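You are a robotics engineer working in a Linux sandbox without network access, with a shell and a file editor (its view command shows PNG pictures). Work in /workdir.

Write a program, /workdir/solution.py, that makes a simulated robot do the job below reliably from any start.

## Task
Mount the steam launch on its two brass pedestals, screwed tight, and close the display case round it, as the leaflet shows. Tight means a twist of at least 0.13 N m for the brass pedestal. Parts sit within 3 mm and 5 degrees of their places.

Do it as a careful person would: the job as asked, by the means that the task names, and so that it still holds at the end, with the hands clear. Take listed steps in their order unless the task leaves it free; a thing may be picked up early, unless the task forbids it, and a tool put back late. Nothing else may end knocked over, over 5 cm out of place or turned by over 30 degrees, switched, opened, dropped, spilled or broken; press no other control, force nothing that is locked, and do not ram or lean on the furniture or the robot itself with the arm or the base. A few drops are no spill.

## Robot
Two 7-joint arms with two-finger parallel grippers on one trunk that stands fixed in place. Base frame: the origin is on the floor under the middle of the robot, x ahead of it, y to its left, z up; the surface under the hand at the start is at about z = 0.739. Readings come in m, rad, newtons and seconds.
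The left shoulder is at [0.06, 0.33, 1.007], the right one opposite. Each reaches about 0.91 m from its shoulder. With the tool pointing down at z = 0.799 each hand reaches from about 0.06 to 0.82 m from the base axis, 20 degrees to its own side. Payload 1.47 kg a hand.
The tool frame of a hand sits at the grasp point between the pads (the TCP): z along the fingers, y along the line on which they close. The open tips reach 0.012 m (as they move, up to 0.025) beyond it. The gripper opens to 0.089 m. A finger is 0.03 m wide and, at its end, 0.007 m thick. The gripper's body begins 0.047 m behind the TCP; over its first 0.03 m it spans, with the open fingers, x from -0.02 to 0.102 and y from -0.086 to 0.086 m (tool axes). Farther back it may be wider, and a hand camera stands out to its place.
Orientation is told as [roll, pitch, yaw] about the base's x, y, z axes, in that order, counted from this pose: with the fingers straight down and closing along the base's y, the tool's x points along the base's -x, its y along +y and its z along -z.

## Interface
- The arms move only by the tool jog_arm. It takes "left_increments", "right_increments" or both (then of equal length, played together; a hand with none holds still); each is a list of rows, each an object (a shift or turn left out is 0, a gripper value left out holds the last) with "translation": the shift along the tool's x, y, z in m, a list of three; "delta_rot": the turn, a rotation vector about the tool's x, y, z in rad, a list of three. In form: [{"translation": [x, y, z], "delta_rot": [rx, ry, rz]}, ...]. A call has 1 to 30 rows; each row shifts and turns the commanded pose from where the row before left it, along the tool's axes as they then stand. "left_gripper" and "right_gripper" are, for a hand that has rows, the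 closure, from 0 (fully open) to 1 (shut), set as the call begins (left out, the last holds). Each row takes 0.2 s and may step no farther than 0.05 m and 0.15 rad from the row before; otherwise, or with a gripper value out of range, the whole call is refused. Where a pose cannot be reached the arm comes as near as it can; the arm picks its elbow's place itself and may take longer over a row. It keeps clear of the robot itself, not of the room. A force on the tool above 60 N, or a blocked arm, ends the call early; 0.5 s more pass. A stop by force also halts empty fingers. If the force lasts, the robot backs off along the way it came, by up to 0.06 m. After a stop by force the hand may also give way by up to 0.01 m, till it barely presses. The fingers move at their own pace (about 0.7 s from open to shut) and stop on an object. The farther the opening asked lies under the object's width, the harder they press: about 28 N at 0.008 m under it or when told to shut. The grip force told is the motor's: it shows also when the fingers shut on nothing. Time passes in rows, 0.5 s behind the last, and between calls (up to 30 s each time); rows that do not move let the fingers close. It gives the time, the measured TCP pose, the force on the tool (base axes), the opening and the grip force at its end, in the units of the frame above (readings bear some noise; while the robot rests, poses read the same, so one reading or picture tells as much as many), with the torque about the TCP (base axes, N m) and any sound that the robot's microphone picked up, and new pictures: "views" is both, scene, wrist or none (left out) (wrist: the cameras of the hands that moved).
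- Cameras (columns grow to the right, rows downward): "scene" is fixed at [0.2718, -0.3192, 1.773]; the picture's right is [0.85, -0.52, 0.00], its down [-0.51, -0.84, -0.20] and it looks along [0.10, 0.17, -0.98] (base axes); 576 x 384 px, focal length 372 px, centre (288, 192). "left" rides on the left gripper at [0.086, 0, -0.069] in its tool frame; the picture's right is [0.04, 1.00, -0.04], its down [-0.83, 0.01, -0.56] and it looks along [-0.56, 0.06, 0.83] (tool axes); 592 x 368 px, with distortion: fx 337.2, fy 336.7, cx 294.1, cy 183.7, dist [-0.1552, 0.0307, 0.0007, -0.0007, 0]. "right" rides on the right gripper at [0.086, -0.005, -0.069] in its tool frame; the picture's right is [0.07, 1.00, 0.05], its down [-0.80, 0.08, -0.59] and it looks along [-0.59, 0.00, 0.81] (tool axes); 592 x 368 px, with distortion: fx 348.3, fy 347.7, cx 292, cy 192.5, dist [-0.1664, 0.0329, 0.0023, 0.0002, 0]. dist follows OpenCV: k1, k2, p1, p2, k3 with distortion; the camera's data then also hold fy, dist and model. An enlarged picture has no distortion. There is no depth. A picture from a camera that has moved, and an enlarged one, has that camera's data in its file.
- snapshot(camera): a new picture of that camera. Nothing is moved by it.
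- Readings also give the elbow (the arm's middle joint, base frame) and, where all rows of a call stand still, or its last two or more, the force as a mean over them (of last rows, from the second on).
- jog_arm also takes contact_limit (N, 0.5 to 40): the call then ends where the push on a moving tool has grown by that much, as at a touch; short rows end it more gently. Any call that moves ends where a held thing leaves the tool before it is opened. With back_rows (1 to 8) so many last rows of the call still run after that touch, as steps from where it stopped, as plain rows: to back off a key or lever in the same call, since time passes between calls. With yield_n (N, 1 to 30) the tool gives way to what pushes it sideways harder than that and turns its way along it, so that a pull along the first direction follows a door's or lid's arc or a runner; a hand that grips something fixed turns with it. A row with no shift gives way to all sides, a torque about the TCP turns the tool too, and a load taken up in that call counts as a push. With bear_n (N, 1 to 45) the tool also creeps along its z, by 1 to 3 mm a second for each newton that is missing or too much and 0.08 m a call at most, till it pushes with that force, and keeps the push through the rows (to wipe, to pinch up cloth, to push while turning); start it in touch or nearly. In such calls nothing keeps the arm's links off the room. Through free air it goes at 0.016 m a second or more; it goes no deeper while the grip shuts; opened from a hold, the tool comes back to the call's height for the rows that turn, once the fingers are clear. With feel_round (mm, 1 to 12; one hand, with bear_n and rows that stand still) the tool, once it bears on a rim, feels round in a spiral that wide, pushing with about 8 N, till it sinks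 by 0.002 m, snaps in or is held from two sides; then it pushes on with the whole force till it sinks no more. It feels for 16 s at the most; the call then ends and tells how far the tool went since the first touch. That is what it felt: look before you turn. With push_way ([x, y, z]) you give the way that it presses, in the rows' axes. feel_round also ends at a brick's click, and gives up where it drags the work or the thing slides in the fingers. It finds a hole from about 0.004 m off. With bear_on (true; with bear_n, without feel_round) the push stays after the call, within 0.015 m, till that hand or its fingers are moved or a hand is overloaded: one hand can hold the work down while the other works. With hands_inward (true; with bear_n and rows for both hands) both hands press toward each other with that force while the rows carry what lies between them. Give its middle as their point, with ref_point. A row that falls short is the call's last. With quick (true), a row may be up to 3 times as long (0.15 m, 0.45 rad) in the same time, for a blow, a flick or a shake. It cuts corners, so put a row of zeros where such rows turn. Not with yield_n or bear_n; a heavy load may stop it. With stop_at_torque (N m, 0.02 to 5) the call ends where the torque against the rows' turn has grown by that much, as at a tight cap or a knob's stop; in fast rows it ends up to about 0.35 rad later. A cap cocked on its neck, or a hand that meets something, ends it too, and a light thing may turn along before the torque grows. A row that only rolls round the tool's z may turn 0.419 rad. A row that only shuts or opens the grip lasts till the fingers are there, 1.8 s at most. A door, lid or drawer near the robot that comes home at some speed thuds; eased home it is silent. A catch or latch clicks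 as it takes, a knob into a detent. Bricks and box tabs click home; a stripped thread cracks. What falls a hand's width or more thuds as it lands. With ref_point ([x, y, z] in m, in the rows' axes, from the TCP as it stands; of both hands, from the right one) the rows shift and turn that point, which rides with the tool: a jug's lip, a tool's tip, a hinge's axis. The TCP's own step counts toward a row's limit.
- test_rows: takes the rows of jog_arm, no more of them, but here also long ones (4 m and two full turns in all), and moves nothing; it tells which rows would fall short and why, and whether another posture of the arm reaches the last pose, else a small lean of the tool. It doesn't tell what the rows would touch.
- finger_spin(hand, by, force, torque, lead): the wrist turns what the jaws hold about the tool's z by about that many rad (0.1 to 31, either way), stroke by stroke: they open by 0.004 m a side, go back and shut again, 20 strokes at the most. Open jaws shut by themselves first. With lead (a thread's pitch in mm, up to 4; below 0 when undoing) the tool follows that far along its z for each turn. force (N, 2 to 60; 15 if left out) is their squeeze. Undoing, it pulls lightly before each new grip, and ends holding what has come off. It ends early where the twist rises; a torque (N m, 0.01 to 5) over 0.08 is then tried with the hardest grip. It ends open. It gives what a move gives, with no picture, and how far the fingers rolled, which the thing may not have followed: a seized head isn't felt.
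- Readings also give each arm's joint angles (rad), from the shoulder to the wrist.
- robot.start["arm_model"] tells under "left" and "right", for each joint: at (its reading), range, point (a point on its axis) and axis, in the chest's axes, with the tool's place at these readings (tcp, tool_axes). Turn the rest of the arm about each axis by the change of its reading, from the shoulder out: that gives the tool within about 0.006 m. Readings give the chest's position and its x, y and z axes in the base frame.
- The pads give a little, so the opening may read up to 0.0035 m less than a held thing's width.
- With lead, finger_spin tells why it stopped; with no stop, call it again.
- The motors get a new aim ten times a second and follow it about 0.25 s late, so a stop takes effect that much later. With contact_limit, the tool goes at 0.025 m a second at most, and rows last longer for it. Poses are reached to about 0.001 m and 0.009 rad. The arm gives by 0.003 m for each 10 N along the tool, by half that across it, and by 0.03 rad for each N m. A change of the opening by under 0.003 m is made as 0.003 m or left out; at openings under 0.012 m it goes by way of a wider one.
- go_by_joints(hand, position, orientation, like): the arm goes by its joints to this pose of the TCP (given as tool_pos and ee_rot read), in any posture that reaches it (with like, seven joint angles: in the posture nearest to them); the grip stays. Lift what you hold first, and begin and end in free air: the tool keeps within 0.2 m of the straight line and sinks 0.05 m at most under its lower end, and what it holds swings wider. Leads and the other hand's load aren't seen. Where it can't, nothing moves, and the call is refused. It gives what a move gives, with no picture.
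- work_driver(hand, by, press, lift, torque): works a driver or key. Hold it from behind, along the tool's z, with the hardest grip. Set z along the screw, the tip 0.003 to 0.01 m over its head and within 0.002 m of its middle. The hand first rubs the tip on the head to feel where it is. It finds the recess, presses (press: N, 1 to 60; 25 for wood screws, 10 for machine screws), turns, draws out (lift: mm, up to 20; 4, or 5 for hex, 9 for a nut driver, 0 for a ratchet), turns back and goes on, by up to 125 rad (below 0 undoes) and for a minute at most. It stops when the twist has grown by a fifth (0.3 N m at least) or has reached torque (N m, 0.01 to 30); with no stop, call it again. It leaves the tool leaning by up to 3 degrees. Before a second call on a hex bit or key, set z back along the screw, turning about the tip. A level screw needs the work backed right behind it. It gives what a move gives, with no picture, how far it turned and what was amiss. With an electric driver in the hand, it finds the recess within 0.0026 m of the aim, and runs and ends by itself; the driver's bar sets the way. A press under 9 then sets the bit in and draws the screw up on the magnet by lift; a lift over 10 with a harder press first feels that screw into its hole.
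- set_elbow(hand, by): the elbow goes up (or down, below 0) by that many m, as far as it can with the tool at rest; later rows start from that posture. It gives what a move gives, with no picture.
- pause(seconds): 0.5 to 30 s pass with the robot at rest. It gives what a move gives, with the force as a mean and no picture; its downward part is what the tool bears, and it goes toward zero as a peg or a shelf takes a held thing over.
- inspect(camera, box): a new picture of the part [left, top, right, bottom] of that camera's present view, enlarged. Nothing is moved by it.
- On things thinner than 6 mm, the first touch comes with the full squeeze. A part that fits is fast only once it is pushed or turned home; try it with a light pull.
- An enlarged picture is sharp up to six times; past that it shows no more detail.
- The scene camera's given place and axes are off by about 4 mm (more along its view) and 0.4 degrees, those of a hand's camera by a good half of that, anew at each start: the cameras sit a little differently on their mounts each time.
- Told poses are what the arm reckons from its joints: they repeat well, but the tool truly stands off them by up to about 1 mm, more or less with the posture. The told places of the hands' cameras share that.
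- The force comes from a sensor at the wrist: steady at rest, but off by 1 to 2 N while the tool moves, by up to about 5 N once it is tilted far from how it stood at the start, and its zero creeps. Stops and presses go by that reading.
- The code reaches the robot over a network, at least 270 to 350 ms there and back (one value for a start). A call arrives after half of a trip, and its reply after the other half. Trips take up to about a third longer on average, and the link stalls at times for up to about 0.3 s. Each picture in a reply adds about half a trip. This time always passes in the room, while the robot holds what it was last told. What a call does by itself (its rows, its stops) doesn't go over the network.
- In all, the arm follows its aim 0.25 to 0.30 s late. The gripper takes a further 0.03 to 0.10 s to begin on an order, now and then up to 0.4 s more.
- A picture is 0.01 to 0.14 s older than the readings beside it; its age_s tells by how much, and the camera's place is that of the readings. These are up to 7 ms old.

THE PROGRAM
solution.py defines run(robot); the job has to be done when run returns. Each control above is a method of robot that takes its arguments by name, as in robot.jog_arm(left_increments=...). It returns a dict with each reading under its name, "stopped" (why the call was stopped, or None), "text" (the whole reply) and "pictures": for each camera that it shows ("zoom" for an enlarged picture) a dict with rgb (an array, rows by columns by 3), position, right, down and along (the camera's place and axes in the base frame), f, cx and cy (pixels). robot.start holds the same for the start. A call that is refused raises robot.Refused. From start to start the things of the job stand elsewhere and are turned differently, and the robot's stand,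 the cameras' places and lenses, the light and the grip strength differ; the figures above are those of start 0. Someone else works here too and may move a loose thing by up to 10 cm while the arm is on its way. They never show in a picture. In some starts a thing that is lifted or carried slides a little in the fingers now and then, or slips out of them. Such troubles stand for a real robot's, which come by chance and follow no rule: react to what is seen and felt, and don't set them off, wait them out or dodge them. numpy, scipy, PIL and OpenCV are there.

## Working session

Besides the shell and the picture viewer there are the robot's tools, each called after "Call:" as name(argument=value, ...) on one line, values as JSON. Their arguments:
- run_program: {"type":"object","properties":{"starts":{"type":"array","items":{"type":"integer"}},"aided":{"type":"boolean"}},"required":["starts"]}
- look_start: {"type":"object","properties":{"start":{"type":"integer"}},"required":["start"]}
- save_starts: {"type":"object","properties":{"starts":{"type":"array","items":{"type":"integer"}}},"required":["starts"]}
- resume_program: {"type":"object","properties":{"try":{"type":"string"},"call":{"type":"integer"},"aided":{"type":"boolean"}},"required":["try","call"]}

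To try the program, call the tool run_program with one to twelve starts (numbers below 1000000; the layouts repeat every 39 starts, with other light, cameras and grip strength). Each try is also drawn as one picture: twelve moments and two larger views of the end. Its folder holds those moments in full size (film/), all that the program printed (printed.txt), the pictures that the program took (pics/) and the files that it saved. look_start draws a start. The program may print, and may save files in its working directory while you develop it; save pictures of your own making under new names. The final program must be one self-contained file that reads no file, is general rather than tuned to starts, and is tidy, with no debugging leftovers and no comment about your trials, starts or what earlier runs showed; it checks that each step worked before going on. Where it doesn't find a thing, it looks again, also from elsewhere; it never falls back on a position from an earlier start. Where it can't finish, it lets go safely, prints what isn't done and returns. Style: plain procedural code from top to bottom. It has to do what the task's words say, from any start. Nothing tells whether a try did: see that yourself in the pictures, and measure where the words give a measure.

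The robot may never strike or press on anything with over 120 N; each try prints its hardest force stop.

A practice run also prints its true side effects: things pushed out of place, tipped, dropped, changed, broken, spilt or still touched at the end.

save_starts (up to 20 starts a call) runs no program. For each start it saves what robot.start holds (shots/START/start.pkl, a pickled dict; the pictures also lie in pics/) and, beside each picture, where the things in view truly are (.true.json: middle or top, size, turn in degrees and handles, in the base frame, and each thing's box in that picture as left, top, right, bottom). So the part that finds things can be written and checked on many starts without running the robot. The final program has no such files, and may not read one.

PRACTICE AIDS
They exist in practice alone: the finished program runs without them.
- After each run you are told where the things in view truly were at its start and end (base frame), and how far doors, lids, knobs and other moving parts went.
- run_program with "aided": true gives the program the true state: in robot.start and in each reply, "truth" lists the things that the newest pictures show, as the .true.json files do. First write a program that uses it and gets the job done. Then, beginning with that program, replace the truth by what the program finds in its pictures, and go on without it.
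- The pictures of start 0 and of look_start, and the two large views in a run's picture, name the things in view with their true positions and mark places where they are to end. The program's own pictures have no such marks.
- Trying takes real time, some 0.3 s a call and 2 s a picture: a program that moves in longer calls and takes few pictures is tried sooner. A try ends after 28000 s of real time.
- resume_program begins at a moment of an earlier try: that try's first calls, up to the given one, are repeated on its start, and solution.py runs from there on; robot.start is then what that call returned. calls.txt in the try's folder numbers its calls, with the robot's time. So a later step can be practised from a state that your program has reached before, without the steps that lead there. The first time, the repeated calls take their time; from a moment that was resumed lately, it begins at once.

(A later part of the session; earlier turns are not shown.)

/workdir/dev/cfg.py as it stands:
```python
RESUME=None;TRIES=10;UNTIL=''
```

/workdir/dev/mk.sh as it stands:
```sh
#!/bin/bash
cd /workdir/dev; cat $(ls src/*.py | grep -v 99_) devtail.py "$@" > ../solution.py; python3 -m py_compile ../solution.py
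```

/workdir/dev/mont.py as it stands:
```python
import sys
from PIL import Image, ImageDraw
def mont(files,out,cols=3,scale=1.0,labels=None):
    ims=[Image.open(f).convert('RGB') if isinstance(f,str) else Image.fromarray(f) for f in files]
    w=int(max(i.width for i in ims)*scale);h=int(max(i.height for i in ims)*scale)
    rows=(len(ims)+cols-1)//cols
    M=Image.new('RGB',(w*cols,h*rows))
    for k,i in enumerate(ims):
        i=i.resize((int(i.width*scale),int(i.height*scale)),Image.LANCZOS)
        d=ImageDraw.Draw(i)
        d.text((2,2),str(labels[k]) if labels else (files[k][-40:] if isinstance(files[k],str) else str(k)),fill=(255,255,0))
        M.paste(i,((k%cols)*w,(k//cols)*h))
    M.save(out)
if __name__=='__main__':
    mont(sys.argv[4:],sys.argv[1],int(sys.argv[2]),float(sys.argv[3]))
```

Call:
run_program(starts=[100,101,102,103,104,105,106,107,108,109,110,111])

```text
start 100: the program ran to its end; ended at 1008 s after 415 calls; force stops 0; side effects: none; picture: runs/046_start100/film.png
truly, at the start (base frame, m): display case base middle [0.659, -0.076, 0.819], turned 80.0 degrees; model steam launch middle [0.486, 0.03, 0.791], turned 95.0 degrees; display case lid middle [0.562, -0.414, 0.769], turned -34.0 degrees; long pane middle [0.66, 0.214, 0.812], turned -10.0 degrees; short pane middle [0.711, 0.123, 0.812], turned -10.0 degrees; long pane middle [0.654, 0.18, 0.812], turned -10.0 degrees; short pane middle [0.705, 0.09, 0.812], turned -10.0 degrees; brass pedestal middle [0.438, -0.123, 0.765], turned -66.0 degrees; brass pedestal middle [0.472, -0.238, 0.768], turned 161.0 degrees
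truly, at the end (base frame, m): display case base middle [0.659, -0.076, 0.819], turned 80.0 degrees; model steam launch middle [0.659, -0.076, 0.829], turned 79.0 degrees; display case lid middle [0.659, -0.077, 0.894], turned -100.0 degrees; long pane middle [0.611, -0.068, 0.829], turned -100.0 degrees; short pane middle [0.683, 0.048, 0.829], turned -10.0 degrees; long pane middle [0.708, -0.085, 0.829], turned 80.0 degrees; short pane middle [0.636, -0.201, 0.829], turned -10.0 degrees; brass pedestal middle [0.667, -0.034, 0.789], turned -146.0 degrees; brass pedestal middle [0.652, -0.118, 0.789], turned -161.0 degrees
Done: the launch is in its case.

start 101: the program ran to its end; ended at 1150 s after 491 calls; force stops 0; side effects: none; picture: runs/046_start101/film.png
truly, at the start (base frame, m): display case base middle [0.606, -0.022, 0.816], turned -93.0 degrees; model steam launch middle [0.479, 0.145, 0.772], turned -138.0 degrees; display case lid middle [0.517, -0.326, 0.766], turned -92.0 degrees; long pane middle [0.658, 0.302, 0.809], turned -14.0 degrees; short pane middle [0.709, 0.223, 0.805], turned -4.0 degrees; long pane middle [0.65, 0.27, 0.809], turned -14.0 degrees; short pane middle [0.695, 0.178, 0.809], turned -14.0 degrees; brass pedestal middle [0.394, 0.022, 0.752], turned -32.0 degrees; brass pedestal middle [0.448, -0.108, 0.766], turned -103.0 degrees; display case project board middle [0.566, 0.004, 0.755], turned -104.0 degrees
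truly, at the end (base frame, m): display case base middle [0.607, -0.021, 0.816], turned -92.0 degrees; model steam launch middle [0.607, -0.021, 0.826], turned -92.0 degrees; display case lid middle [0.606, -0.021, 0.89], turned -92.0 degrees; long pane middle [0.655, -0.023, 0.826], turned -92.0 degrees; short pane middle [0.612, 0.104, 0.826], turned -2.0 degrees; long pane middle [0.558, -0.019, 0.826], turned -92.0 degrees; short pane middle [0.602, -0.146, 0.826], turned -2.0 degrees; brass pedestal middle [0.609, 0.021, 0.786], turned -177.0 degrees; brass pedestal middle [0.605, -0.063, 0.786], turned 77.0 degrees
Done: the launch is in its case.

start 102: the program ran to its end; ended at 1108 s after 452 calls; force stops 0; side effects: none; picture: runs/046_start102/film.png
truly, at the start (base frame, m): display case base middle [0.582, -0.105, 0.812], turned -105.0 degrees; model steam launch middle [0.455, 0.006, 0.789], turned -117.0 degrees; display case lid middle [0.49, -0.352, 0.761], turned 177.0 degrees; long pane middle [0.61, 0.191, 0.805], turned -11.0 degrees; short pane middle [0.66, 0.099, 0.805], turned -11.0 degrees; long pane middle [0.603, 0.158, 0.805], turned -11.0 degrees; short pane middle [0.653, 0.066, 0.805], turned -11.0 degrees; brass pedestal middle [0.381, -0.17, 0.757], turned 88.0 degrees; brass pedestal middle [0.433, -0.25, 0.757], turned 13.0 degrees; display case project board middle [0.531, -0.116, 0.75], turned -101.0 degrees
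truly, at the end (base frame, m): display case base middle [0.581, -0.102, 0.812], turned -106.0 degrees; model steam launch middle [0.581, -0.102, 0.822], turned -106.0 degrees; display case lid middle [0.582, -0.103, 0.887], turned -106.0 degrees; long pane middle [0.534, -0.089, 0.822], turned -106.0 degrees; short pane middle [0.615, 0.02, 0.822], turned -16.0 degrees; long pane middle [0.629, -0.116, 0.822], turned 74.0 degrees; short pane middle [0.546, -0.225, 0.822], turned -16.0 degrees; brass pedestal middle [0.57, -0.143, 0.781], turned 106.0 degrees; brass pedestal middle [0.593, -0.061, 0.781], turned -176.0 degrees
Done: the launch is in its case.

start 103: the program ran to its end; ended at 929 s after 395 calls; force stops 0; side effects: none; picture: runs/046_start103/film.png
truly, at the start (base frame, m): display case base middle [0.501, 0.03, 0.822], turned 89.0 degrees; model steam launch middle [0.346, 0.25, 0.793], turned -2.0 degrees; display case lid middle [0.45, -0.313, 0.77], turned -178.0 degrees; long pane middle [0.47, 0.363, 0.814], turned -1.0 degrees; short pane middle [0.529, 0.295, 0.811], turned -6.0 degrees; long pane middle [0.47, 0.33, 0.814], turned -1.0 degrees; short pane middle [0.536, 0.247, 0.814], turned -1.0 degrees; brass pedestal middle [0.307, -0.046, 0.767], turned 44.0 degrees; brass pedestal middle [0.345, -0.09, 0.767], turned -4.0 degrees; display case project board middle [0.447, 0.044, 0.759], turned -91.0 degrees; display case leaflet middle [0.746, 0.154, 0.876], turned -95.0 degrees
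truly, at the end (base frame, m): display case base middle [0.503, 0.032, 0.822], turned 89.0 degrees; model steam launch middle [0.503, 0.031, 0.832], turned 89.0 degrees; display case lid middle [0.451, -0.313, 0.77], turned -178.0 degrees; long pane middle [0.471, 0.363, 0.814], turned -1.0 degrees; short pane middle [0.501, -0.097, 0.832], turned -1.0 degrees; long pane middle [0.453, 0.032, 0.832], turned -91.0 degrees; short pane middle [0.506, 0.16, 0.832], turned -1.0 degrees; brass pedestal middle [0.502, -0.012, 0.791], turned -166.0 degrees; brass pedestal middle [0.504, 0.075, 0.791], turned 111.0 degrees
Trouble: the right hand finds no free way
Trouble: the right hand finds no free way
Trouble: the right hand finds no free way
Trouble: the right hand finds no free way
Trouble: the right hand finds no free way
Trouble: the right hand finds no free way
Trouble: the right hand finds no free way
Trouble: the right hand finds no free way
Trouble: the right hand finds no free way
Trouble: the right hand finds no free way
Trouble: the right hand finds no free way
Trouble: the right hand finds no free way
Trouble: the right hand finds no free way
Trouble: the right hand finds no free way
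Trouble: the right hand finds no free way
Not done, still to be mounted: long pane 1, long pane 2, lid

start 104: the program ran to its end; ended at 1085 s after 460 calls; force stops 0; side effects: none; picture: runs/046_start104/film.png
truly, at the start (base frame, m): display case base middle [0.49, 0.009, 0.816], turned 95.0 degrees; model steam launch middle [0.292, 0.133, 0.77], turned -132.0 degrees; display case lid middle [0.403, -0.317, 0.764], turned -85.0 degrees; long pane middle [0.429, 0.337, 0.809], turned 3.0 degrees; short pane middle [0.5, 0.259, 0.809], turned 3.0 degrees; long pane middle [0.431, 0.303, 0.809], turned 3.0 degrees; short pane middle [0.502, 0.226, 0.809], turned 3.0 degrees; brass pedestal middle [0.224, -0.047, 0.749], turned 46.0 degrees; brass pedestal middle [0.399, -0.14, 0.761], turned 30.0 degrees; display case project board middle [0.427, 0.016, 0.753], turned -87.0 degrees
truly, at the end (base frame, m): display case base middle [0.491, 0.009, 0.816], turned 95.0 degrees; model steam launch middle [0.491, 0.009, 0.826], turned 95.0 degrees; display case lid middle [0.491, 0.009, 0.892], turned -85.0 degrees; long pane middle [0.541, 0.013, 0.826], turned -85.0 degrees; short pane middle [0.503, -0.119, 0.826], turned 5.0 degrees; long pane middle [0.442, 0.005, 0.826], turned -85.0 degrees; short pane middle [0.48, 0.137, 0.826], turned 5.0 degrees; brass pedestal middle [0.495, -0.034, 0.785], turned 104.0 degrees; brass pedestal middle [0.487, 0.052, 0.785], turned -162.0 degrees; blue club t-shirt middle [0.63, 0.564, 0.776], its own corners (two of the hem, then the upper outer ends) [[0.63, 0.644, 0.743], [0.653, 0.57, 0.742], [0.533, 0.541, 0.742], [0.699, 0.629, 0.744]], the middle of its top edge [0.583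, 0.468, 0.743], 17% lying open; laundry basket middle [0.62, 0.572, 0.783], turned -176.0 degrees
Done: the launch is in its case.

start 105: the program ran to its end; ended at 1127 s after 734 calls; force stops 0; side effects: none; picture: runs/046_start105/film.png
truly, at the start (base frame, m): display case base middle [0.655, -0.192, 0.828], turned -96.0 degrees; model steam launch middle [0.428, -0.039, 0.782], turned -123.0 degrees; display case lid middle [0.547, -0.5, 0.775], turned 152.0 degrees; long pane middle [0.593, 0.159, 0.82], turned -5.0 degrees; short pane middle [0.655, 0.07, 0.82], turned -5.0 degrees; long pane middle [0.59, 0.124, 0.82], turned -5.0 degrees; short pane middle [0.652, 0.035, 0.82], turned -5.0 degrees; brass pedestal middle [0.535, -0.193, 0.771], turned -65.0 degrees; brass pedestal middle [0.497, -0.305, 0.771], turned -39.0 degrees; display case project board middle [0.545, -0.169, 0.763], turned -95.0 degrees
truly, at the end (base frame, m): display case base middle [0.656, -0.192, 0.828], turned -96.0 degrees; model steam launch middle [0.428, -0.038, 0.782], turned -123.0 degrees; display case lid middle [0.547, -0.5, 0.775], turned 152.0 degrees; long pane middle [0.591, 0.118, 0.822], turned -4.0 degrees; short pane middle [0.656, 0.068, 0.82], turned -5.0 degrees; long pane middle [0.589, 0.089, 0.815], turned -4.0 degrees; short pane middle [0.652, 0.035, 0.82], turned -5.0 degrees; brass pedestal middle [0.535, -0.193, 0.771], turned -65.0 degrees; brass pedestal middle [0.497, -0.305, 0.771], turned -39.0 degrees
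Trouble: the long pane 2 does not go in
Trouble: the long pane 2 does not go in
Trouble: the long pane 2 does not go in
Trouble: the long pane 2 does not go in
Trouble: the long pane 2 does not go in
Trouble: the long pane 2 does not go in
Trouble: the long pane 2 does not go in
Trouble: the long pane 2 does not go in
Trouble: the long pane 2 does not go in
Trouble: the long pane 2 does not go in
Trouble: the long pane 2 does not go in
Trouble: the long pane 2 does not go in
Trouble: the long pane 2 does not go in
Trouble: the long pane 2 does not go in
Trouble: the long pane 2 does not go in
Not done, still to be mounted: pedestal 1, pedestal 2, launch, long pane 1, long pane 2, short pane 1, short pane 2, lid

start 106: the program ran to its end; ended at 979 s after 425 calls; force stops 0; side effects: none; picture: runs/046_start106/film.png
truly, at the start (base frame, m): display case base middle [0.571, 0.175, 0.821], turned -84.0 degrees; model steam launch middle [0.342, 0.21, 0.793], turned -68.0 degrees; display case lid middle [0.566, -0.128, 0.77], turned 43.0 degrees; long pane middle [0.449, 0.479, 0.814], turned 12.0 degrees; short pane middle [0.532, 0.414, 0.814], turned 12.0 degrees; long pane middle [0.456, 0.446, 0.814], turned 12.0 degrees; short pane middle [0.539, 0.382, 0.814], turned 12.0 degrees; brass pedestal middle [0.385, 0.03, 0.766], turned 34.0 degrees; brass pedestal middle [0.482, -0.013, 0.766], turned -49.0 degrees; blue club t-shirt middle [0.595, 0.747, 0.782], its own corners (two of the hem, then the upper outer ends) [[0.58, 0.826, 0.749], [0.616, 0.757, 0.749], [0.504, 0.707, 0.748], [0.651, 0.824, 0.75]], the middle of its top edge [0.566, 0.645, 0.749], 17% lying open; display case project board middle [0.499, 0.163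, 0.759], turned -78.0 degrees; laundry basket middle [0.583, 0.753, 0.791], turned -166.0 degrees; display case leaflet middle [0.811, 0.269, 0.876], turned -77.0 degrees
truly, at the end (base frame, m): display case base middle [0.572, 0.176, 0.821], turned -84.0 degrees; model steam launch middle [0.573, 0.176, 0.831], turned -84.0 degrees; display case lid middle [0.572, 0.176, 0.897], turned 96.0 degrees; long pane middle [0.622, 0.182, 0.831], turned -84.0 degrees; short pane middle [0.586, 0.048, 0.831], turned 6.0 degrees; long pane middle [0.523, 0.171, 0.831], turned -84.0 degrees; short pane middle [0.559, 0.303, 0.831], turned 6.0 degrees
Done: the launch is in its case.

start 107: the program ran to its end; ended at 1214 s after 523 calls; force stops 0; side effects: none; picture: runs/046_start107/film.png
truly, at the start (base frame, m): display case base middle [0.655, 0.058, 0.815], turned 76.0 degrees; model steam launch middle [0.494, 0.069, 0.793], turned 101.0 degrees; display case lid middle [0.605, -0.307, 0.764], turned -65.0 degrees; long pane middle [0.546, 0.341, 0.808], turned 11.0 degrees; short pane middle [0.608, 0.285, 0.804], turned 27.0 degrees; long pane middle [0.552, 0.308, 0.808], turned 11.0 degrees; short pane middle [0.632, 0.242, 0.808], turned 11.0 degrees; brass pedestal middle [0.442, -0.075, 0.753], turned -149.0 degrees; brass pedestal middle [0.724, -0.139, 0.761], turned -13.0 degrees; display case project board middle [0.588, 0.03, 0.754], turned -79.0 degrees
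truly, at the end (base frame, m): display case base middle [0.656, 0.058, 0.815], turned 76.0 degrees; model steam launch middle [0.656, 0.058, 0.825], turned 76.0 degrees; display case lid middle [0.656, 0.058, 0.889], turned 76.0 degrees; long pane middle [0.609, 0.07, 0.824], turned -104.0 degrees; short pane middle [0.625, -0.064, 0.824], turned 166.0 degrees; long pane middle [0.703, 0.045, 0.824], turned 76.0 degrees; short pane middle [0.687, 0.18, 0.824], turned 166.0 degrees; brass pedestal middle [0.646, 0.017, 0.785], turned -123.0 degrees
Trouble: the lid does not sit in its place
Done: the launch is in its case.

start 108: the program ran to its end; ended at 3468 s after 1060 calls; force stops 0; side effects: launch on the floor; picture: runs/046_start108/film.png
truly, at the start (base frame, m): display case base middle [0.561, 0.073, 0.829], turned -65.0 degrees; model steam launch middle [0.392, -0.038, 0.8], turned -82.0 degrees; display case lid middle [0.612, -0.27, 0.776], turned -67.0 degrees; long pane middle [0.494, 0.391, 0.821], turned 10.0 degrees; short pane middle [0.575, 0.322, 0.821], turned 10.0 degrees; long pane middle [0.5, 0.356, 0.821], turned 10.0 degrees; short pane middle [0.581, 0.287, 0.821], turned 10.0 degrees; brass pedestal middle [0.451, 0.01, 0.772], turned 33.0 degrees; brass pedestal middle [0.497, -0.1, 0.772], turned 67.0 degrees; display case project board middle [0.53, 0.066, 0.765], turned -80.0 degrees
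truly, at the end (base frame, m): display case base middle [0.562, 0.072, 0.829], turned -65.0 degrees; model steam launch middle [0.403, -0.117, 0.031], turned 131.0 degrees; display case lid middle [0.612, -0.27, 0.776], turned -67.0 degrees; long pane middle [0.494, 0.391, 0.821], turned 10.0 degrees; short pane middle [0.575, 0.323, 0.821], turned 10.0 degrees; long pane middle [0.5, 0.357, 0.821], turned 10.0 degrees; short pane middle [0.581, 0.288, 0.821], turned 10.0 degrees; brass pedestal middle [0.543, 0.112, 0.797], turned 131.0 degrees; brass pedestal middle [0.58, 0.032, 0.797], turned -42.0 degrees
Trouble: the pedestal 2 has moved
Trouble: the launch slipped out of the fingers
Trouble: the launch is not to be found
Trouble: the launch is not to be found
Trouble: the launch is not to be found
Trouble: the launch is not to be found
Trouble: the launch is not to be found
Trouble: the launch is not to be found
Trouble: the launch is not to be found
Trouble: the launch is not to be found
Trouble: the launch is not to be found
Trouble: the launch is not to be found
Trouble: the launch is not to be found
Trouble: the launch is not to be found
Trouble: the launch is not to be found
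Not done, still to be mounted: launch, long pane 1, long pane 2, short pane 1, short pane 2, lid

start 109: the program ran to its end; ended at 1171 s after 511 calls; force stops 0; side effects: none; picture: runs/046_start109/film.png
truly, at the start (base frame, m): display case base middle [0.634, -0.018, 0.825], turned -85.0 degrees; model steam launch middle [0.472, 0.189, 0.796], turned -47.0 degrees; display case lid middle [0.62, -0.336, 0.773], turned -99.0 degrees; long pane middle [0.631, 0.329, 0.818], turned -5.0 degrees; short pane middle [0.687, 0.253, 0.814], turned -10.0 degrees; long pane middle [0.628, 0.295, 0.818], turned -5.0 degrees; short pane middle [0.689, 0.206, 0.818], turned -5.0 degrees; brass pedestal middle [0.484, -0.055, 0.769], turned 91.0 degrees; brass pedestal middle [0.523, -0.161, 0.769], turned 97.0 degrees; display case project board middle [0.583, 0.008, 0.762], turned -95.0 degrees
truly, at the end (base frame, m): display case base middle [0.636, -0.014, 0.825], turned -85.0 degrees; model steam launch middle [0.635, -0.014, 0.835], turned -85.0 degrees; display case lid middle [0.635, -0.013, 0.902], turned -85.0 degrees; long pane middle [0.586, -0.019, 0.835], turned -85.0 degrees; short pane middle [0.624, 0.116, 0.835], turned 5.0 degrees; long pane middle [0.686, -0.01, 0.835], turned 95.0 degrees; short pane middle [0.647, -0.143, 0.835], turned 5.0 degrees; brass pedestal middle [0.632, 0.03, 0.794], turned -138.0 degrees
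Done: the launch is in its case.

start 110: the program ran to its end; ended at 949 s after 412 calls; force stops 0; side effects: none; picture: runs/046_start110/film.png
truly, at the start (base frame, m): display case base middle [0.525, 0.234, 0.817], turned -69.0 degrees; model steam launch middle [0.306, 0.298, 0.789], turned 96.0 degrees; display case lid middle [0.593, -0.114, 0.766], turned 125.0 degrees; long pane middle [0.424, 0.534, 0.81], turned 13.0 degrees; short pane middle [0.508, 0.469, 0.81], turned 13.0 degrees; long pane middle [0.432, 0.499, 0.81], turned 13.0 degrees; short pane middle [0.516, 0.436, 0.81], turned 13.0 degrees; brass pedestal middle [0.414, 0.127, 0.762], turned 28.0 degrees; brass pedestal middle [0.438, 0.064, 0.762], turned 108.0 degrees; display case project board middle [0.478, 0.216, 0.754], turned -77.0 degrees; display case leaflet middle [0.794, 0.252, 0.871], turned -72.0 degrees; blue club t-shirt middle [0.594, 0.798, 0.777], its own corners (two of the hem, then the upper outer ends) [[0.58, 0.878, 0.744], [0.615, 0.808, 0.743], [0.502, 0.76, 0.743], [0.651, 0.874, 0.745]], the middle of its top edge [0.563, 0.696, 0.744], 17% lying open; laundry basket middle [0.582, 0.805, 0.783], turned -167.0 degrees
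truly, at the end (base frame, m): display case base middle [0.525, 0.235, 0.817], turned -69.0 degrees; model steam launch middle [0.525, 0.235, 0.827], turned -69.0 degrees; display case lid middle [0.593, -0.114, 0.766], turned 125.0 degrees; long pane middle [0.424, 0.534, 0.81], turned 13.0 degrees; short pane middle [0.571, 0.114, 0.827], turned 21.0 degrees; long pane middle [0.478, 0.216, 0.827], turned -69.0 degrees; short pane middle [0.479, 0.355, 0.827], turned 21.0 degrees; brass pedestal middle [0.541, 0.194, 0.786], turned -58.0 degrees; brass pedestal middle [0.51, 0.275, 0.786], turned -134.0 degrees
Trouble: the right hand finds no free way
Trouble: the right hand finds no free way
Trouble: the right hand finds no free way
Trouble: the right hand finds no free way
Trouble: the right hand finds no free way
Trouble: the right hand finds no free way
Trouble: the right hand finds no free way
Trouble: the right hand finds no free way
Trouble: the right hand finds no free way
Trouble: the right hand finds no free way
Trouble: the right hand finds no free way
Trouble: the right hand finds no free way
Trouble: the right hand finds no free way
Trouble: the right hand finds no free way
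Trouble: the right hand finds no free way
Not done, still to be mounted: long pane 1, long pane 2, lid

start 111: the program ran to its end; ended at 1111 s after 449 calls; force stops 0; side effects: none; picture: runs/046_start111/film.png
truly, at the start (base frame, m): display case base middle [0.481, -0.017, 0.813], turned -83.0 degrees; model steam launch middle [0.297, 0.003, 0.784], turned 83.0 degrees; display case lid middle [0.453, -0.392, 0.761], turned -35.0 degrees; long pane middle [0.443, 0.277, 0.806], turned -2.0 degrees; short pane middle [0.508, 0.193, 0.806], turned -2.0 degrees; long pane middle [0.442, 0.242, 0.806], turned -2.0 degrees; short pane middle [0.507, 0.157, 0.806], turned -2.0 degrees; brass pedestal middle [0.252, -0.176, 0.757], turned 103.0 degrees; brass pedestal middle [0.353, -0.199, 0.757], turned 50.0 degrees; display case project board middle [0.413, -0.047, 0.75], turned -92.0 degrees; display case leaflet middle [0.761, -0.07, 0.866], turned -92.0 degrees
truly, at the end (base frame, m): display case base middle [0.483, -0.016, 0.813], turned -84.0 degrees; model steam launch middle [0.483, -0.016, 0.824], turned -84.0 degrees; display case lid middle [0.482, -0.016, 0.891], turned 96.0 degrees; long pane middle [0.533, -0.011, 0.823], turned -84.0 degrees; short pane middle [0.498, -0.145, 0.823], turned 6.0 degrees; long pane middle [0.433, -0.021, 0.823], turned -84.0 degrees; short pane middle [0.469, 0.114, 0.823], turned 6.0 degrees; brass pedestal middle [0.478, 0.028, 0.782], turned -46.0 degrees; brass pedestal middle [0.488, -0.06, 0.782], turned 157.0 degrees
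Done: the launch is in its case.
```

```bash
cd /workdir/runs && ls 046_start103 && ls 046_start103/pics | tail -5 && tail -30 046_start103/calls.txt | cut -c1-220; cat /workdir/dev/devtail.py; cat /workdir/dev/exp9.py; cat /workdir/dev/res.sh
```

```text
calls.txt
film
film.png
pics
printed.txt
solution.py
420_zoom.png
424_zoom.json
424_zoom.png
427_zoom.json
427_zoom.png
366 856.5 s jog_arm
367 858.2 s jog_arm
368 859.9 s jog_arm
369 861.6 s jog_arm
370 863.6 s jog_arm
371 863.9 s inspect
372 865.6 s jog_arm
373 866.8 s jog_arm
374 867.2 s inspect
375 868.9 s jog_arm
376 870.6 s jog_arm
377 871.0 s inspect
378 873.9 s jog_arm
379 896.5 s jog_arm
380 898.6 s jog_arm
381 899.8 s jog_arm
382 900.9 s jog_arm
383 902.0 s jog_arm
384 903.5 s jog_arm
385 905.0 s jog_arm
386 909.0 s jog_arm
387 911.8 s jog_arm
388 913.0 s go_by_joints
389 915.3 s jog_arm
390 917.2 s jog_arm
391 919.2 s jog_arm
392 921.5 s jog_arm
393 922.9 s go_by_joints
394 926.6 s jog_arm
395 928.9 s jog_arm
# ---- development helpers
import pickle, time
np.set_printoptions(precision=4, suppress=True, linewidth=160)
LOG = []
import builtins,os
def print(*a,**k):
    s=' '.join(map(str,a))
    if 'robot' not in known or not hasattr(known['robot'],'jog_arm'): return builtins.print(s)
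    open('log.txt','a').write('%d %s\n'%(len(LOG)+known.get('call0',0),s))
    if s.startswith(('TROUBLE','Trace','Not done','Trouble','Done')) or '>>' in s: builtins.print(len(LOG)+known.get('call0',0),s[-900:])
_act = act
def act(control, **a):
    assert len(LOG)<1300,'too many calls'
    try:
        r = _act(control, **a)
    except known['robot'].Refused as e:
        print('REFUSED', control, e); raise
    except Trouble:
        LOG.append((control, a, {k: v for k, v in known['reading'].items() if k != 'pictures'})); raise
    LOG.append((control, a, {k: v for k, v in r.items() if k != 'pictures'}))
    if r['stopped'] and 'was asked' not in r['stopped'] and 'amount asked' not in r['stopped']: print('   [%d] stop:' % len(LOG), r['stopped'][:150])
    for l in r['text'].split('\n'):
        if l and control!='set_elbow' and not l.startswith(('left_','right_','chest','left joints','right joints','time','stopped','taken','stops so far','hardest press','head pan')) and 'cx and cy' not in l: print('   [%d] >> %s'%(len(LOG),l[:160]))
    return r
def extra():
    return [l for l in known['reading']['text'].split('\n') if not l.startswith(('left_', 'right_', 'chest', 'left joints', 'right joints'))]
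def truth(name):
    return [t for t in known['reading']['truth'] if t['name'] == name]

VIEWS=[]
_snapshot,_close_up=snapshot,close_up
def _keep(v):
    v['call']=len(LOG); v['at']={k:f.copy() for k,f in known['at'].items()}; VIEWS.append(v); return v
def snapshot(*a,**k): return _keep(_snapshot(*a,**k))
def close_up(*a,**k): return _keep(_close_up(*a,**k))
def state(): return {k:v for k,v in known.items() if k!='robot'}
def checkpoint(tag):
    import copy
    print('== checkpoint',tag,'call',len(LOG)+known.get('call0',0),'t',known['reading']['time_s'],'cpu',round(time.process_time()))
    pickle.dump(dict(state(),call0=len(LOG)+known.get('call0',0)),open('ck_%s.pkl'%tag,'wb'))
def resume(robot,path):
    known.clear(); known.update(failed=[],leaflet=0,pushed=np.eye(4)); known.update(pickle.load(open(path,'rb')),robot=robot); known['reading'].update(robot.start)
def dump():
    checkpoint('end')
    pickle.dump((VIEWS,state(),LOG),open('data.pkl','wb'))
def mm(v): return np.round(np.array(v)*1000,2)
def rel(a,b):
    e=inverse(a)@b; return '%s mm %s mrad'%(mm(e[:3,3]),np.round(turn_of(e)*1000,1))
def truth_frames(T=None):
    out={};n={}
    names={'display case base':'base','model steam launch':'launch','display case lid':'lid','brass pedestal':'pedestal','long pane':'long pane','short pane':'short pane','display case project board':'board'}
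    for t in (T or known['reading']['truth']):
        k=names.get(t['name'])
        if not k: continue
        F=shift(t['centre'])@turn(Z*np.radians(t['yaw']))
        if k=='board': F=F@turn(Z*np.pi/2)@shift(Z*(.0117-t['size'][2]/2))
        else: F=F@turn(X*np.radians(t['tilt'] if 'pane' not in k else 0))@shift(-Z*t['size'][2]/2)
        if k in('pedestal','long pane','short pane'): n[k]=n.get(k,0)+1; k+=' %d'%n[k]
        out[k]=F
    return out
def err(n,F):
    T=known['reading'].get('truth')
    if not T: return ''
    c=corners_of(n);m=(c.min(0)+c.max(0))/2
    d=[carry(F,m)-carry(G,m) for k,G in truth_frames([t for t in T if 'centre' in t and 'yaw' in t]).items() if kind_of(k)==kind_of(n)]
    return 'err %s'%mm(min(d,key=np.linalg.norm)).round(1) if d else ''

def true_hold(h):
    if 'truth' in known['reading']:
        n=known['held'][h][0];snapshot(h)
        print('   hold',n,err(n,known['at'][n]),[(t.get('tilt'),t['yaw']) for t in known['reading']['truth'] if t['name']==kind_of(n) and np.linalg.norm(t['centre']-middle_of(n))<.03])

# ---- fault injection: FAULTS maps a part's name to a list of row counts after which it is dropped
FAULTS={}
_act2=act
def act(control, **a):
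    for h,(n,g) in list(known.get('held',{}).items()):
        rows=a.get(h+'_increments')
        if control=='jog_arm' and rows and FAULTS.get(n):
            k=FAULTS[n][0]
            if k>=len(rows): FAULTS[n][0]-=len(rows); continue
            FAULTS[n].pop(0)
            w=opening(h)
            if k: _act2(control,**{h+'_increments':rows[:k]})
            print('   FAULT',n,tool_pose(h)[:3,3])
            _act2(control,**{h+'_increments':rows[k:k+3],h+'_gripper':1-(w+.012)/FULL_OPENING})
            r=_act2(control,**{h+'_increments':[{'translation':[0,0,0]}]*2,h+'_gripper':1.0})
            r['stopped']='dropped'
            return r
    return _act2(control,**a)

def run(robot):
  import traceback
  global ATTEMPTS
  ATTEMPTS=TRIES
  try:
    if RESUME: resume(robot,RESUME)
    else: wake(robot)
    if RESUME and 'ck_t' in RESUME: back_off()
    for tag,*a in [('survey',survey),('secure',secure_panes),('peds',mount_pair,'pedestal',mount_pedestal),('launch',mount_launch,'launch'),
      ('board',check_board),('shorts',mount_pair,'short pane',mount_pane),('longs',mount_pair,'long pane',mount_pane),('lid',mount_lid,'lid')]:
        if tag in known['done']: continue
        if not insist(*a): return
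        known['done'].append(tag);checkpoint(tag)
        if tag==UNTIL: return
    clear_hands()
    print('Done')
  except Exception: print(traceback.format_exc())
  finally: dump()
#!/bin/bash
cd /workdir/dev; if [ "$1" = none ]; then echo "RESUME=None;TRIES=${2:-1};UNTIL='$3'" > cfg.py; else echo "RESUME='$(ls /workdir/runs/$1/ck_$2.pkl)';TRIES=${3:-1};UNTIL='$4'" > cfg.py; grep "checkpoint $2 " -h /workdir/runs/$1/*.txt; fi; ./mk.sh cfg.py exp9.py
```

View /workdir/runs/046_start103/film.png

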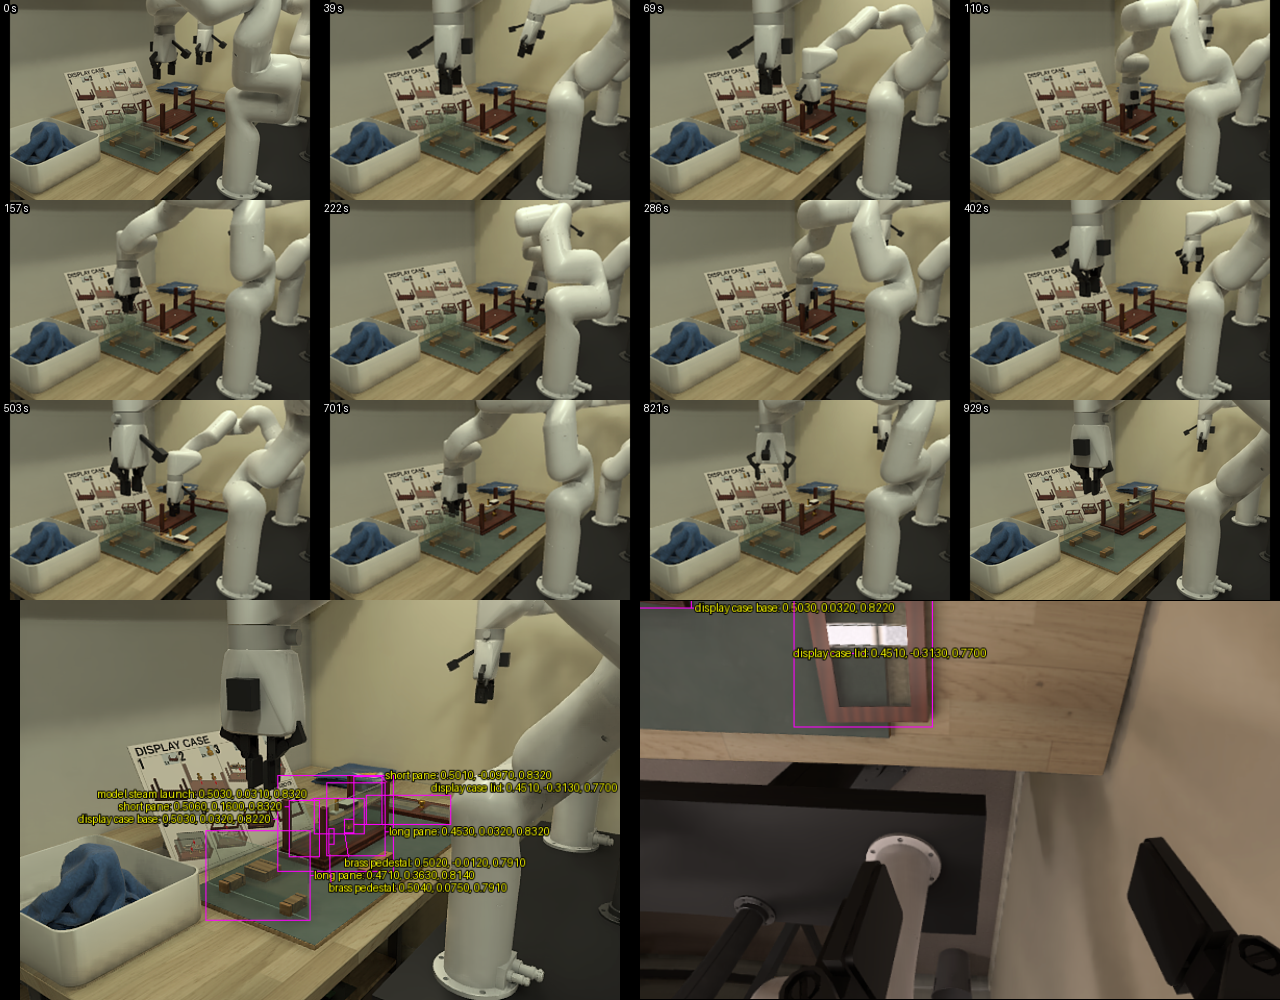

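```bash
cd /workdir/dev && ./res.sh none 3 && cat lib.py | head -60
```

```text
import glob,pickle,json
src=''.join(open(f).read() for f in sorted(glob.glob('/workdir/dev/src/*.py')))+open('/workdir/dev/devtail.py').read()
open('/tmp/all_src.py','w').write(src)
exec(compile(src,'/tmp/all_src.py','exec'))
from mont import mont
def shot_truth(s):
    T={}
    for f in glob.glob('/workdir/shots/%s/pics/*.true.json'%s):
        d=json.load(open(f))
        for t in (d if isinstance(d,list) else d['things']):
            if 'centre' in t: T[(t['name'],tuple(t['centre']))]=t
    return list(T.values())
SHOTS=sorted(int(x.split('/')[-1]) for x in glob.glob('/workdir/shots/*'))
def load(run):
    V,S,L=pickle.load(open(glob.glob(f'/workdir/runs/{run}/data.pkl')[0],'rb'));known.clear();known.update(felt={},failed=[],leaflet=0,pushed=np.eye(4));known.update(S);return V,L
def draw(v,at,col=(255,0,255)):
    im=v['rgb'].copy()
    for n,F in at.items():
        P=visible_edges(v,shape_of(n),F,[])[0]
        if len(P):
            for p in project(v,place(F,P)): im[int(round(p[1])),int(round(p[0]))]=col; im[int(round(p[1])),int(round(p[0]))+1]=col
    return im
def heat(m): return np.clip(np.stack([m*90+0,m*90,-m*90],-1),0,255).astype(np.uint8)
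def mid(n,F):
    c=corners_of(n);return carry(F,(c.min(0)+c.max(0))/2)
def why(h,tool,w,ign,lim=.004):
    c,r=arm_balls(h,tool[None],w,*postures(h,tool[None])[2:])
    for nm,th in [(m,(shape_of(m),F)) for m,F in known['at'].items() if m not in ign]+[('sur%d'%j,([x],known['at']['board'])) for j,x in enumerate(SURROUNDINGS)]:
        d=(distance_to(c,[th])-r)[0]
        if d.min()<lim: print('  ',nm,mm(d.min()),mm(carry(inverse(tool),c[0,d.argmin()])))
def calls(L,a,b,h):
    c0=known.get('call0',0)-len(L) if False else 0
    for i in range(a-1,b):
        c,x,r=L[i]
        if h+'_tool_pos' in r: print(i+1,c[:4],len(x.get(h+'_increments',[])),x.get('contact_limit',''),mm(r[h+'_tool_pos']),r[h+'_contact_force'],mm(r[h+'_grip_width']),(r['stopped'] or '')[:70])
def ck(run,tag): known.update(pushed=np.eye(4)); known.update(pickle.load(open(f'/workdir/runs/{run}/ck_{tag}.pkl','rb')))
```

View /workdir/runs/046_start108/film.png

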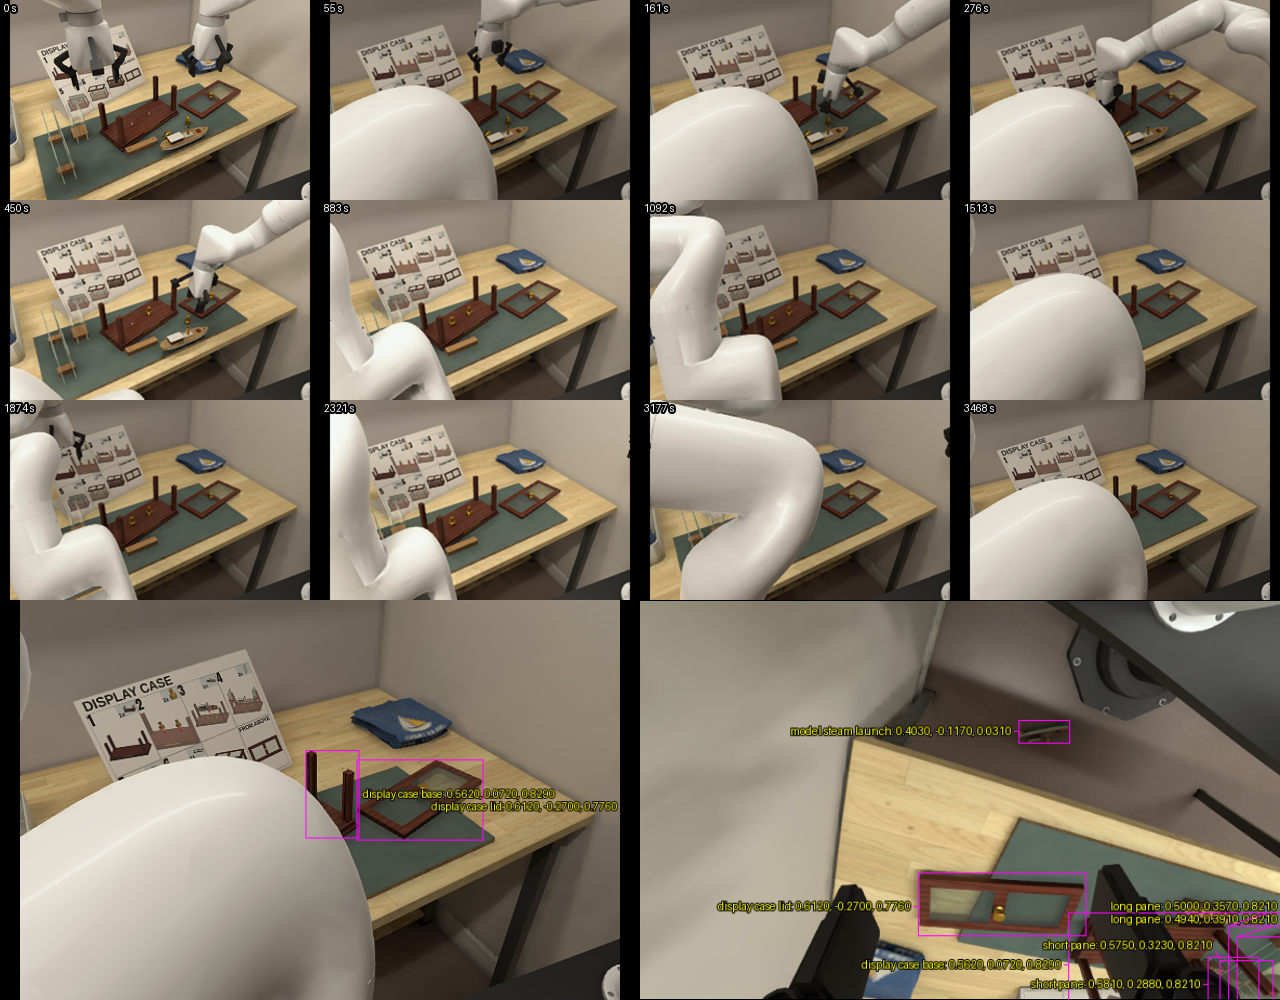

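Call:
run_program(starts=[103,110,105,108], aided=true)

```text
start 103: the program ran to its end; ended at 927 s after 398 calls; force stops 0; side effects: long pane is still touched; picture: runs/047_start103/film.png
truly, at the start (base frame, m): display case base middle [0.501, 0.03, 0.822], turned 89.0 degrees; model steam launch middle [0.346, 0.25, 0.793], turned -2.0 degrees; display case lid middle [0.45, -0.313, 0.77], turned -178.0 degrees; long pane middle [0.47, 0.363, 0.814], turned -1.0 degrees; short pane middle [0.529, 0.295, 0.811], turned -6.0 degrees; long pane middle [0.47, 0.33, 0.814], turned -1.0 degrees; short pane middle [0.536, 0.247, 0.814], turned -1.0 degrees; brass pedestal middle [0.307, -0.046, 0.767], turned 44.0 degrees; brass pedestal middle [0.345, -0.09, 0.767], turned -4.0 degrees; display case project board middle [0.447, 0.044, 0.759], turned -91.0 degrees; display case leaflet middle [0.746, 0.154, 0.876], turned -95.0 degrees
truly, at the end (base frame, m): display case base middle [0.503, 0.03, 0.822], turned 89.0 degrees; model steam launch middle [0.503, 0.031, 0.832], turned 89.0 degrees; display case lid middle [0.451, -0.313, 0.77], turned -178.0 degrees; long pane middle [0.471, 0.363, 0.814], turned -1.0 degrees; short pane middle [0.501, -0.098, 0.832], turned -1.0 degrees; long pane middle [0.452, 0.032, 0.965], turned -91.0 degrees; short pane middle [0.504, 0.159, 0.832], turned -1.0 degrees; brass pedestal middle [0.502, -0.013, 0.791], turned 134.0 degrees; brass pedestal middle [0.503, 0.074, 0.791], turned 53.0 degrees; display case project board middle [0.447, 0.044, 0.759], turned -91.0 degrees; display case leaflet middle [0.746, 0.154, 0.876], turned -95.0 degrees
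397 Trouble: the right hand finds no free way
398 Trouble: the right hand finds no free way
398 Trouble: the right hand finds no free way

start 110: the program ran to its end; ended at 1099 s after 477 calls; force stops 0; side effects: none; picture: runs/047_start110/film.png
truly, at the start (base frame, m): display case base middle [0.525, 0.234, 0.817], turned -69.0 degrees; model steam launch middle [0.306, 0.298, 0.789], turned 96.0 degrees; display case lid middle [0.593, -0.114, 0.766], turned 125.0 degrees; long pane middle [0.424, 0.534, 0.81], turned 13.0 degrees; short pane middle [0.508, 0.469, 0.81], turned 13.0 degrees; long pane middle [0.432, 0.499, 0.81], turned 13.0 degrees; short pane middle [0.516, 0.436, 0.81], turned 13.0 degrees; brass pedestal middle [0.414, 0.127, 0.762], turned 28.0 degrees; brass pedestal middle [0.438, 0.064, 0.762], turned 108.0 degrees; display case project board middle [0.478, 0.216, 0.754], turned -77.0 degrees; display case leaflet middle [0.794, 0.252, 0.871], turned -72.0 degrees; blue club t-shirt middle [0.594, 0.798, 0.777], its own corners (two of the hem, then the upper outer ends) [[0.58, 0.878, 0.744], [0.615, 0.808, 0.743], [0.502, 0.76, 0.743], [0.651, 0.874, 0.745]], the middle of its top edge [0.563, 0.696, 0.744], 17% lying open; laundry basket middle [0.582, 0.805, 0.783], turned -167.0 degrees
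truly, at the end (base frame, m): display case base middle [0.525, 0.235, 0.817], turned -69.0 degrees; model steam launch middle [0.525, 0.235, 0.827], turned -69.0 degrees; display case lid middle [0.525, 0.235, 0.894], turned 111.0 degrees; long pane middle [0.572, 0.252, 0.827], turned -69.0 degrees; short pane middle [0.571, 0.114, 0.827], turned 21.0 degrees; long pane middle [0.479, 0.217, 0.827], turned -69.0 degrees; short pane middle [0.479, 0.356, 0.827], turned 21.0 degrees; brass pedestal middle [0.51, 0.275, 0.786], turned 81.0 degrees
62 Trouble: the pedestal 1 has moved
477 Done

start 105: the program ran to its end; ended at 458 s after 236 calls; force stops 0; side effects: long pane is still touched; picture: runs/047_start105/film.png
truly, at the start (base frame, m): display case base middle [0.655, -0.192, 0.828], turned -96.0 degrees; model steam launch middle [0.428, -0.039, 0.782], turned -123.0 degrees; display case lid middle [0.547, -0.5, 0.775], turned 152.0 degrees; long pane middle [0.593, 0.159, 0.82], turned -5.0 degrees; short pane middle [0.655, 0.07, 0.82], turned -5.0 degrees; long pane middle [0.59, 0.124, 0.82], turned -5.0 degrees; short pane middle [0.652, 0.035, 0.82], turned -5.0 degrees; brass pedestal middle [0.535, -0.193, 0.771], turned -65.0 degrees; brass pedestal middle [0.497, -0.305, 0.771], turned -39.0 degrees; display case project board middle [0.545, -0.169, 0.763], turned -95.0 degrees
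truly, at the end (base frame, m): display case base middle [0.655, -0.192, 0.828], turned -96.0 degrees; model steam launch middle [0.428, -0.039, 0.782], turned -123.0 degrees; display case lid middle [0.547, -0.5, 0.775], turned 152.0 degrees; long pane middle [0.592, 0.128, 0.843], turned -5.0 degrees; short pane middle [0.655, 0.069, 0.82], turned -5.0 degrees; long pane middle [0.589, 0.086, 0.815], turned -5.0 degrees; short pane middle [0.652, 0.035, 0.82], turned -5.0 degrees; brass pedestal middle [0.535, -0.193, 0.771], turned -65.0 degrees; brass pedestal middle [0.497, -0.305, 0.771], turned -39.0 degrees; display case project board middle [0.545, -0.169, 0.763], turned -95.0 degrees; blue club t-shirt middle [0.864, 0.346, 0.786], its own corners (two of the hem, then the upper outer ends) [[0.879, 0.425, 0.752], [0.887, 0.348, 0.752], [0.764, 0.342, 0.751], [0.944, 0.397, 0.753]], the middle of its top edge [0.8, 0.261, 0.752], 17% lying open; laundry basket middle [0.855, 0.356, 0.791], turned 173.0 degrees; display case leaflet middle [0.895, -0.161, 0.879], turned -98.0 degrees
147 Trouble: the long pane 2 does not go in
191 Trouble: the long pane 2 does not go in
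236 Trouble: the long pane 2 does not go in

start 108: the program ran to its end; ended at 1008 s after 424 calls; force stops 0; side effects: none; picture: runs/047_start108/film.png
truly, at the start (base frame, m): display case base middle [0.561, 0.073, 0.829], turned -65.0 degrees; model steam launch middle [0.392, -0.038, 0.8], turned -82.0 degrees; display case lid middle [0.612, -0.27, 0.776], turned -67.0 degrees; long pane middle [0.494, 0.391, 0.821], turned 10.0 degrees; short pane middle [0.575, 0.322, 0.821], turned 10.0 degrees; long pane middle [0.5, 0.356, 0.821], turned 10.0 degrees; short pane middle [0.581, 0.287, 0.821], turned 10.0 degrees; brass pedestal middle [0.451, 0.01, 0.772], turned 33.0 degrees; brass pedestal middle [0.497, -0.1, 0.772], turned 67.0 degrees; display case project board middle [0.53, 0.066, 0.765], turned -80.0 degrees
truly, at the end (base frame, m): display case base middle [0.562, 0.073, 0.829], turned -65.0 degrees; model steam launch middle [0.562, 0.074, 0.839], turned -65.0 degrees; display case lid middle [0.562, 0.074, 0.907], turned -65.0 degrees; long pane middle [0.608, 0.095, 0.839], turned -65.0 degrees; short pane middle [0.616, -0.046, 0.839], turned -155.0 degrees; long pane middle [0.516, 0.052, 0.839], turned -65.0 degrees; short pane middle [0.508, 0.193, 0.839], turned 25.0 degrees; brass pedestal middle [0.544, 0.114, 0.797], turned -78.0 degrees; brass pedestal middle [0.58, 0.033, 0.797], turned -43.0 degrees
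424 Done
```

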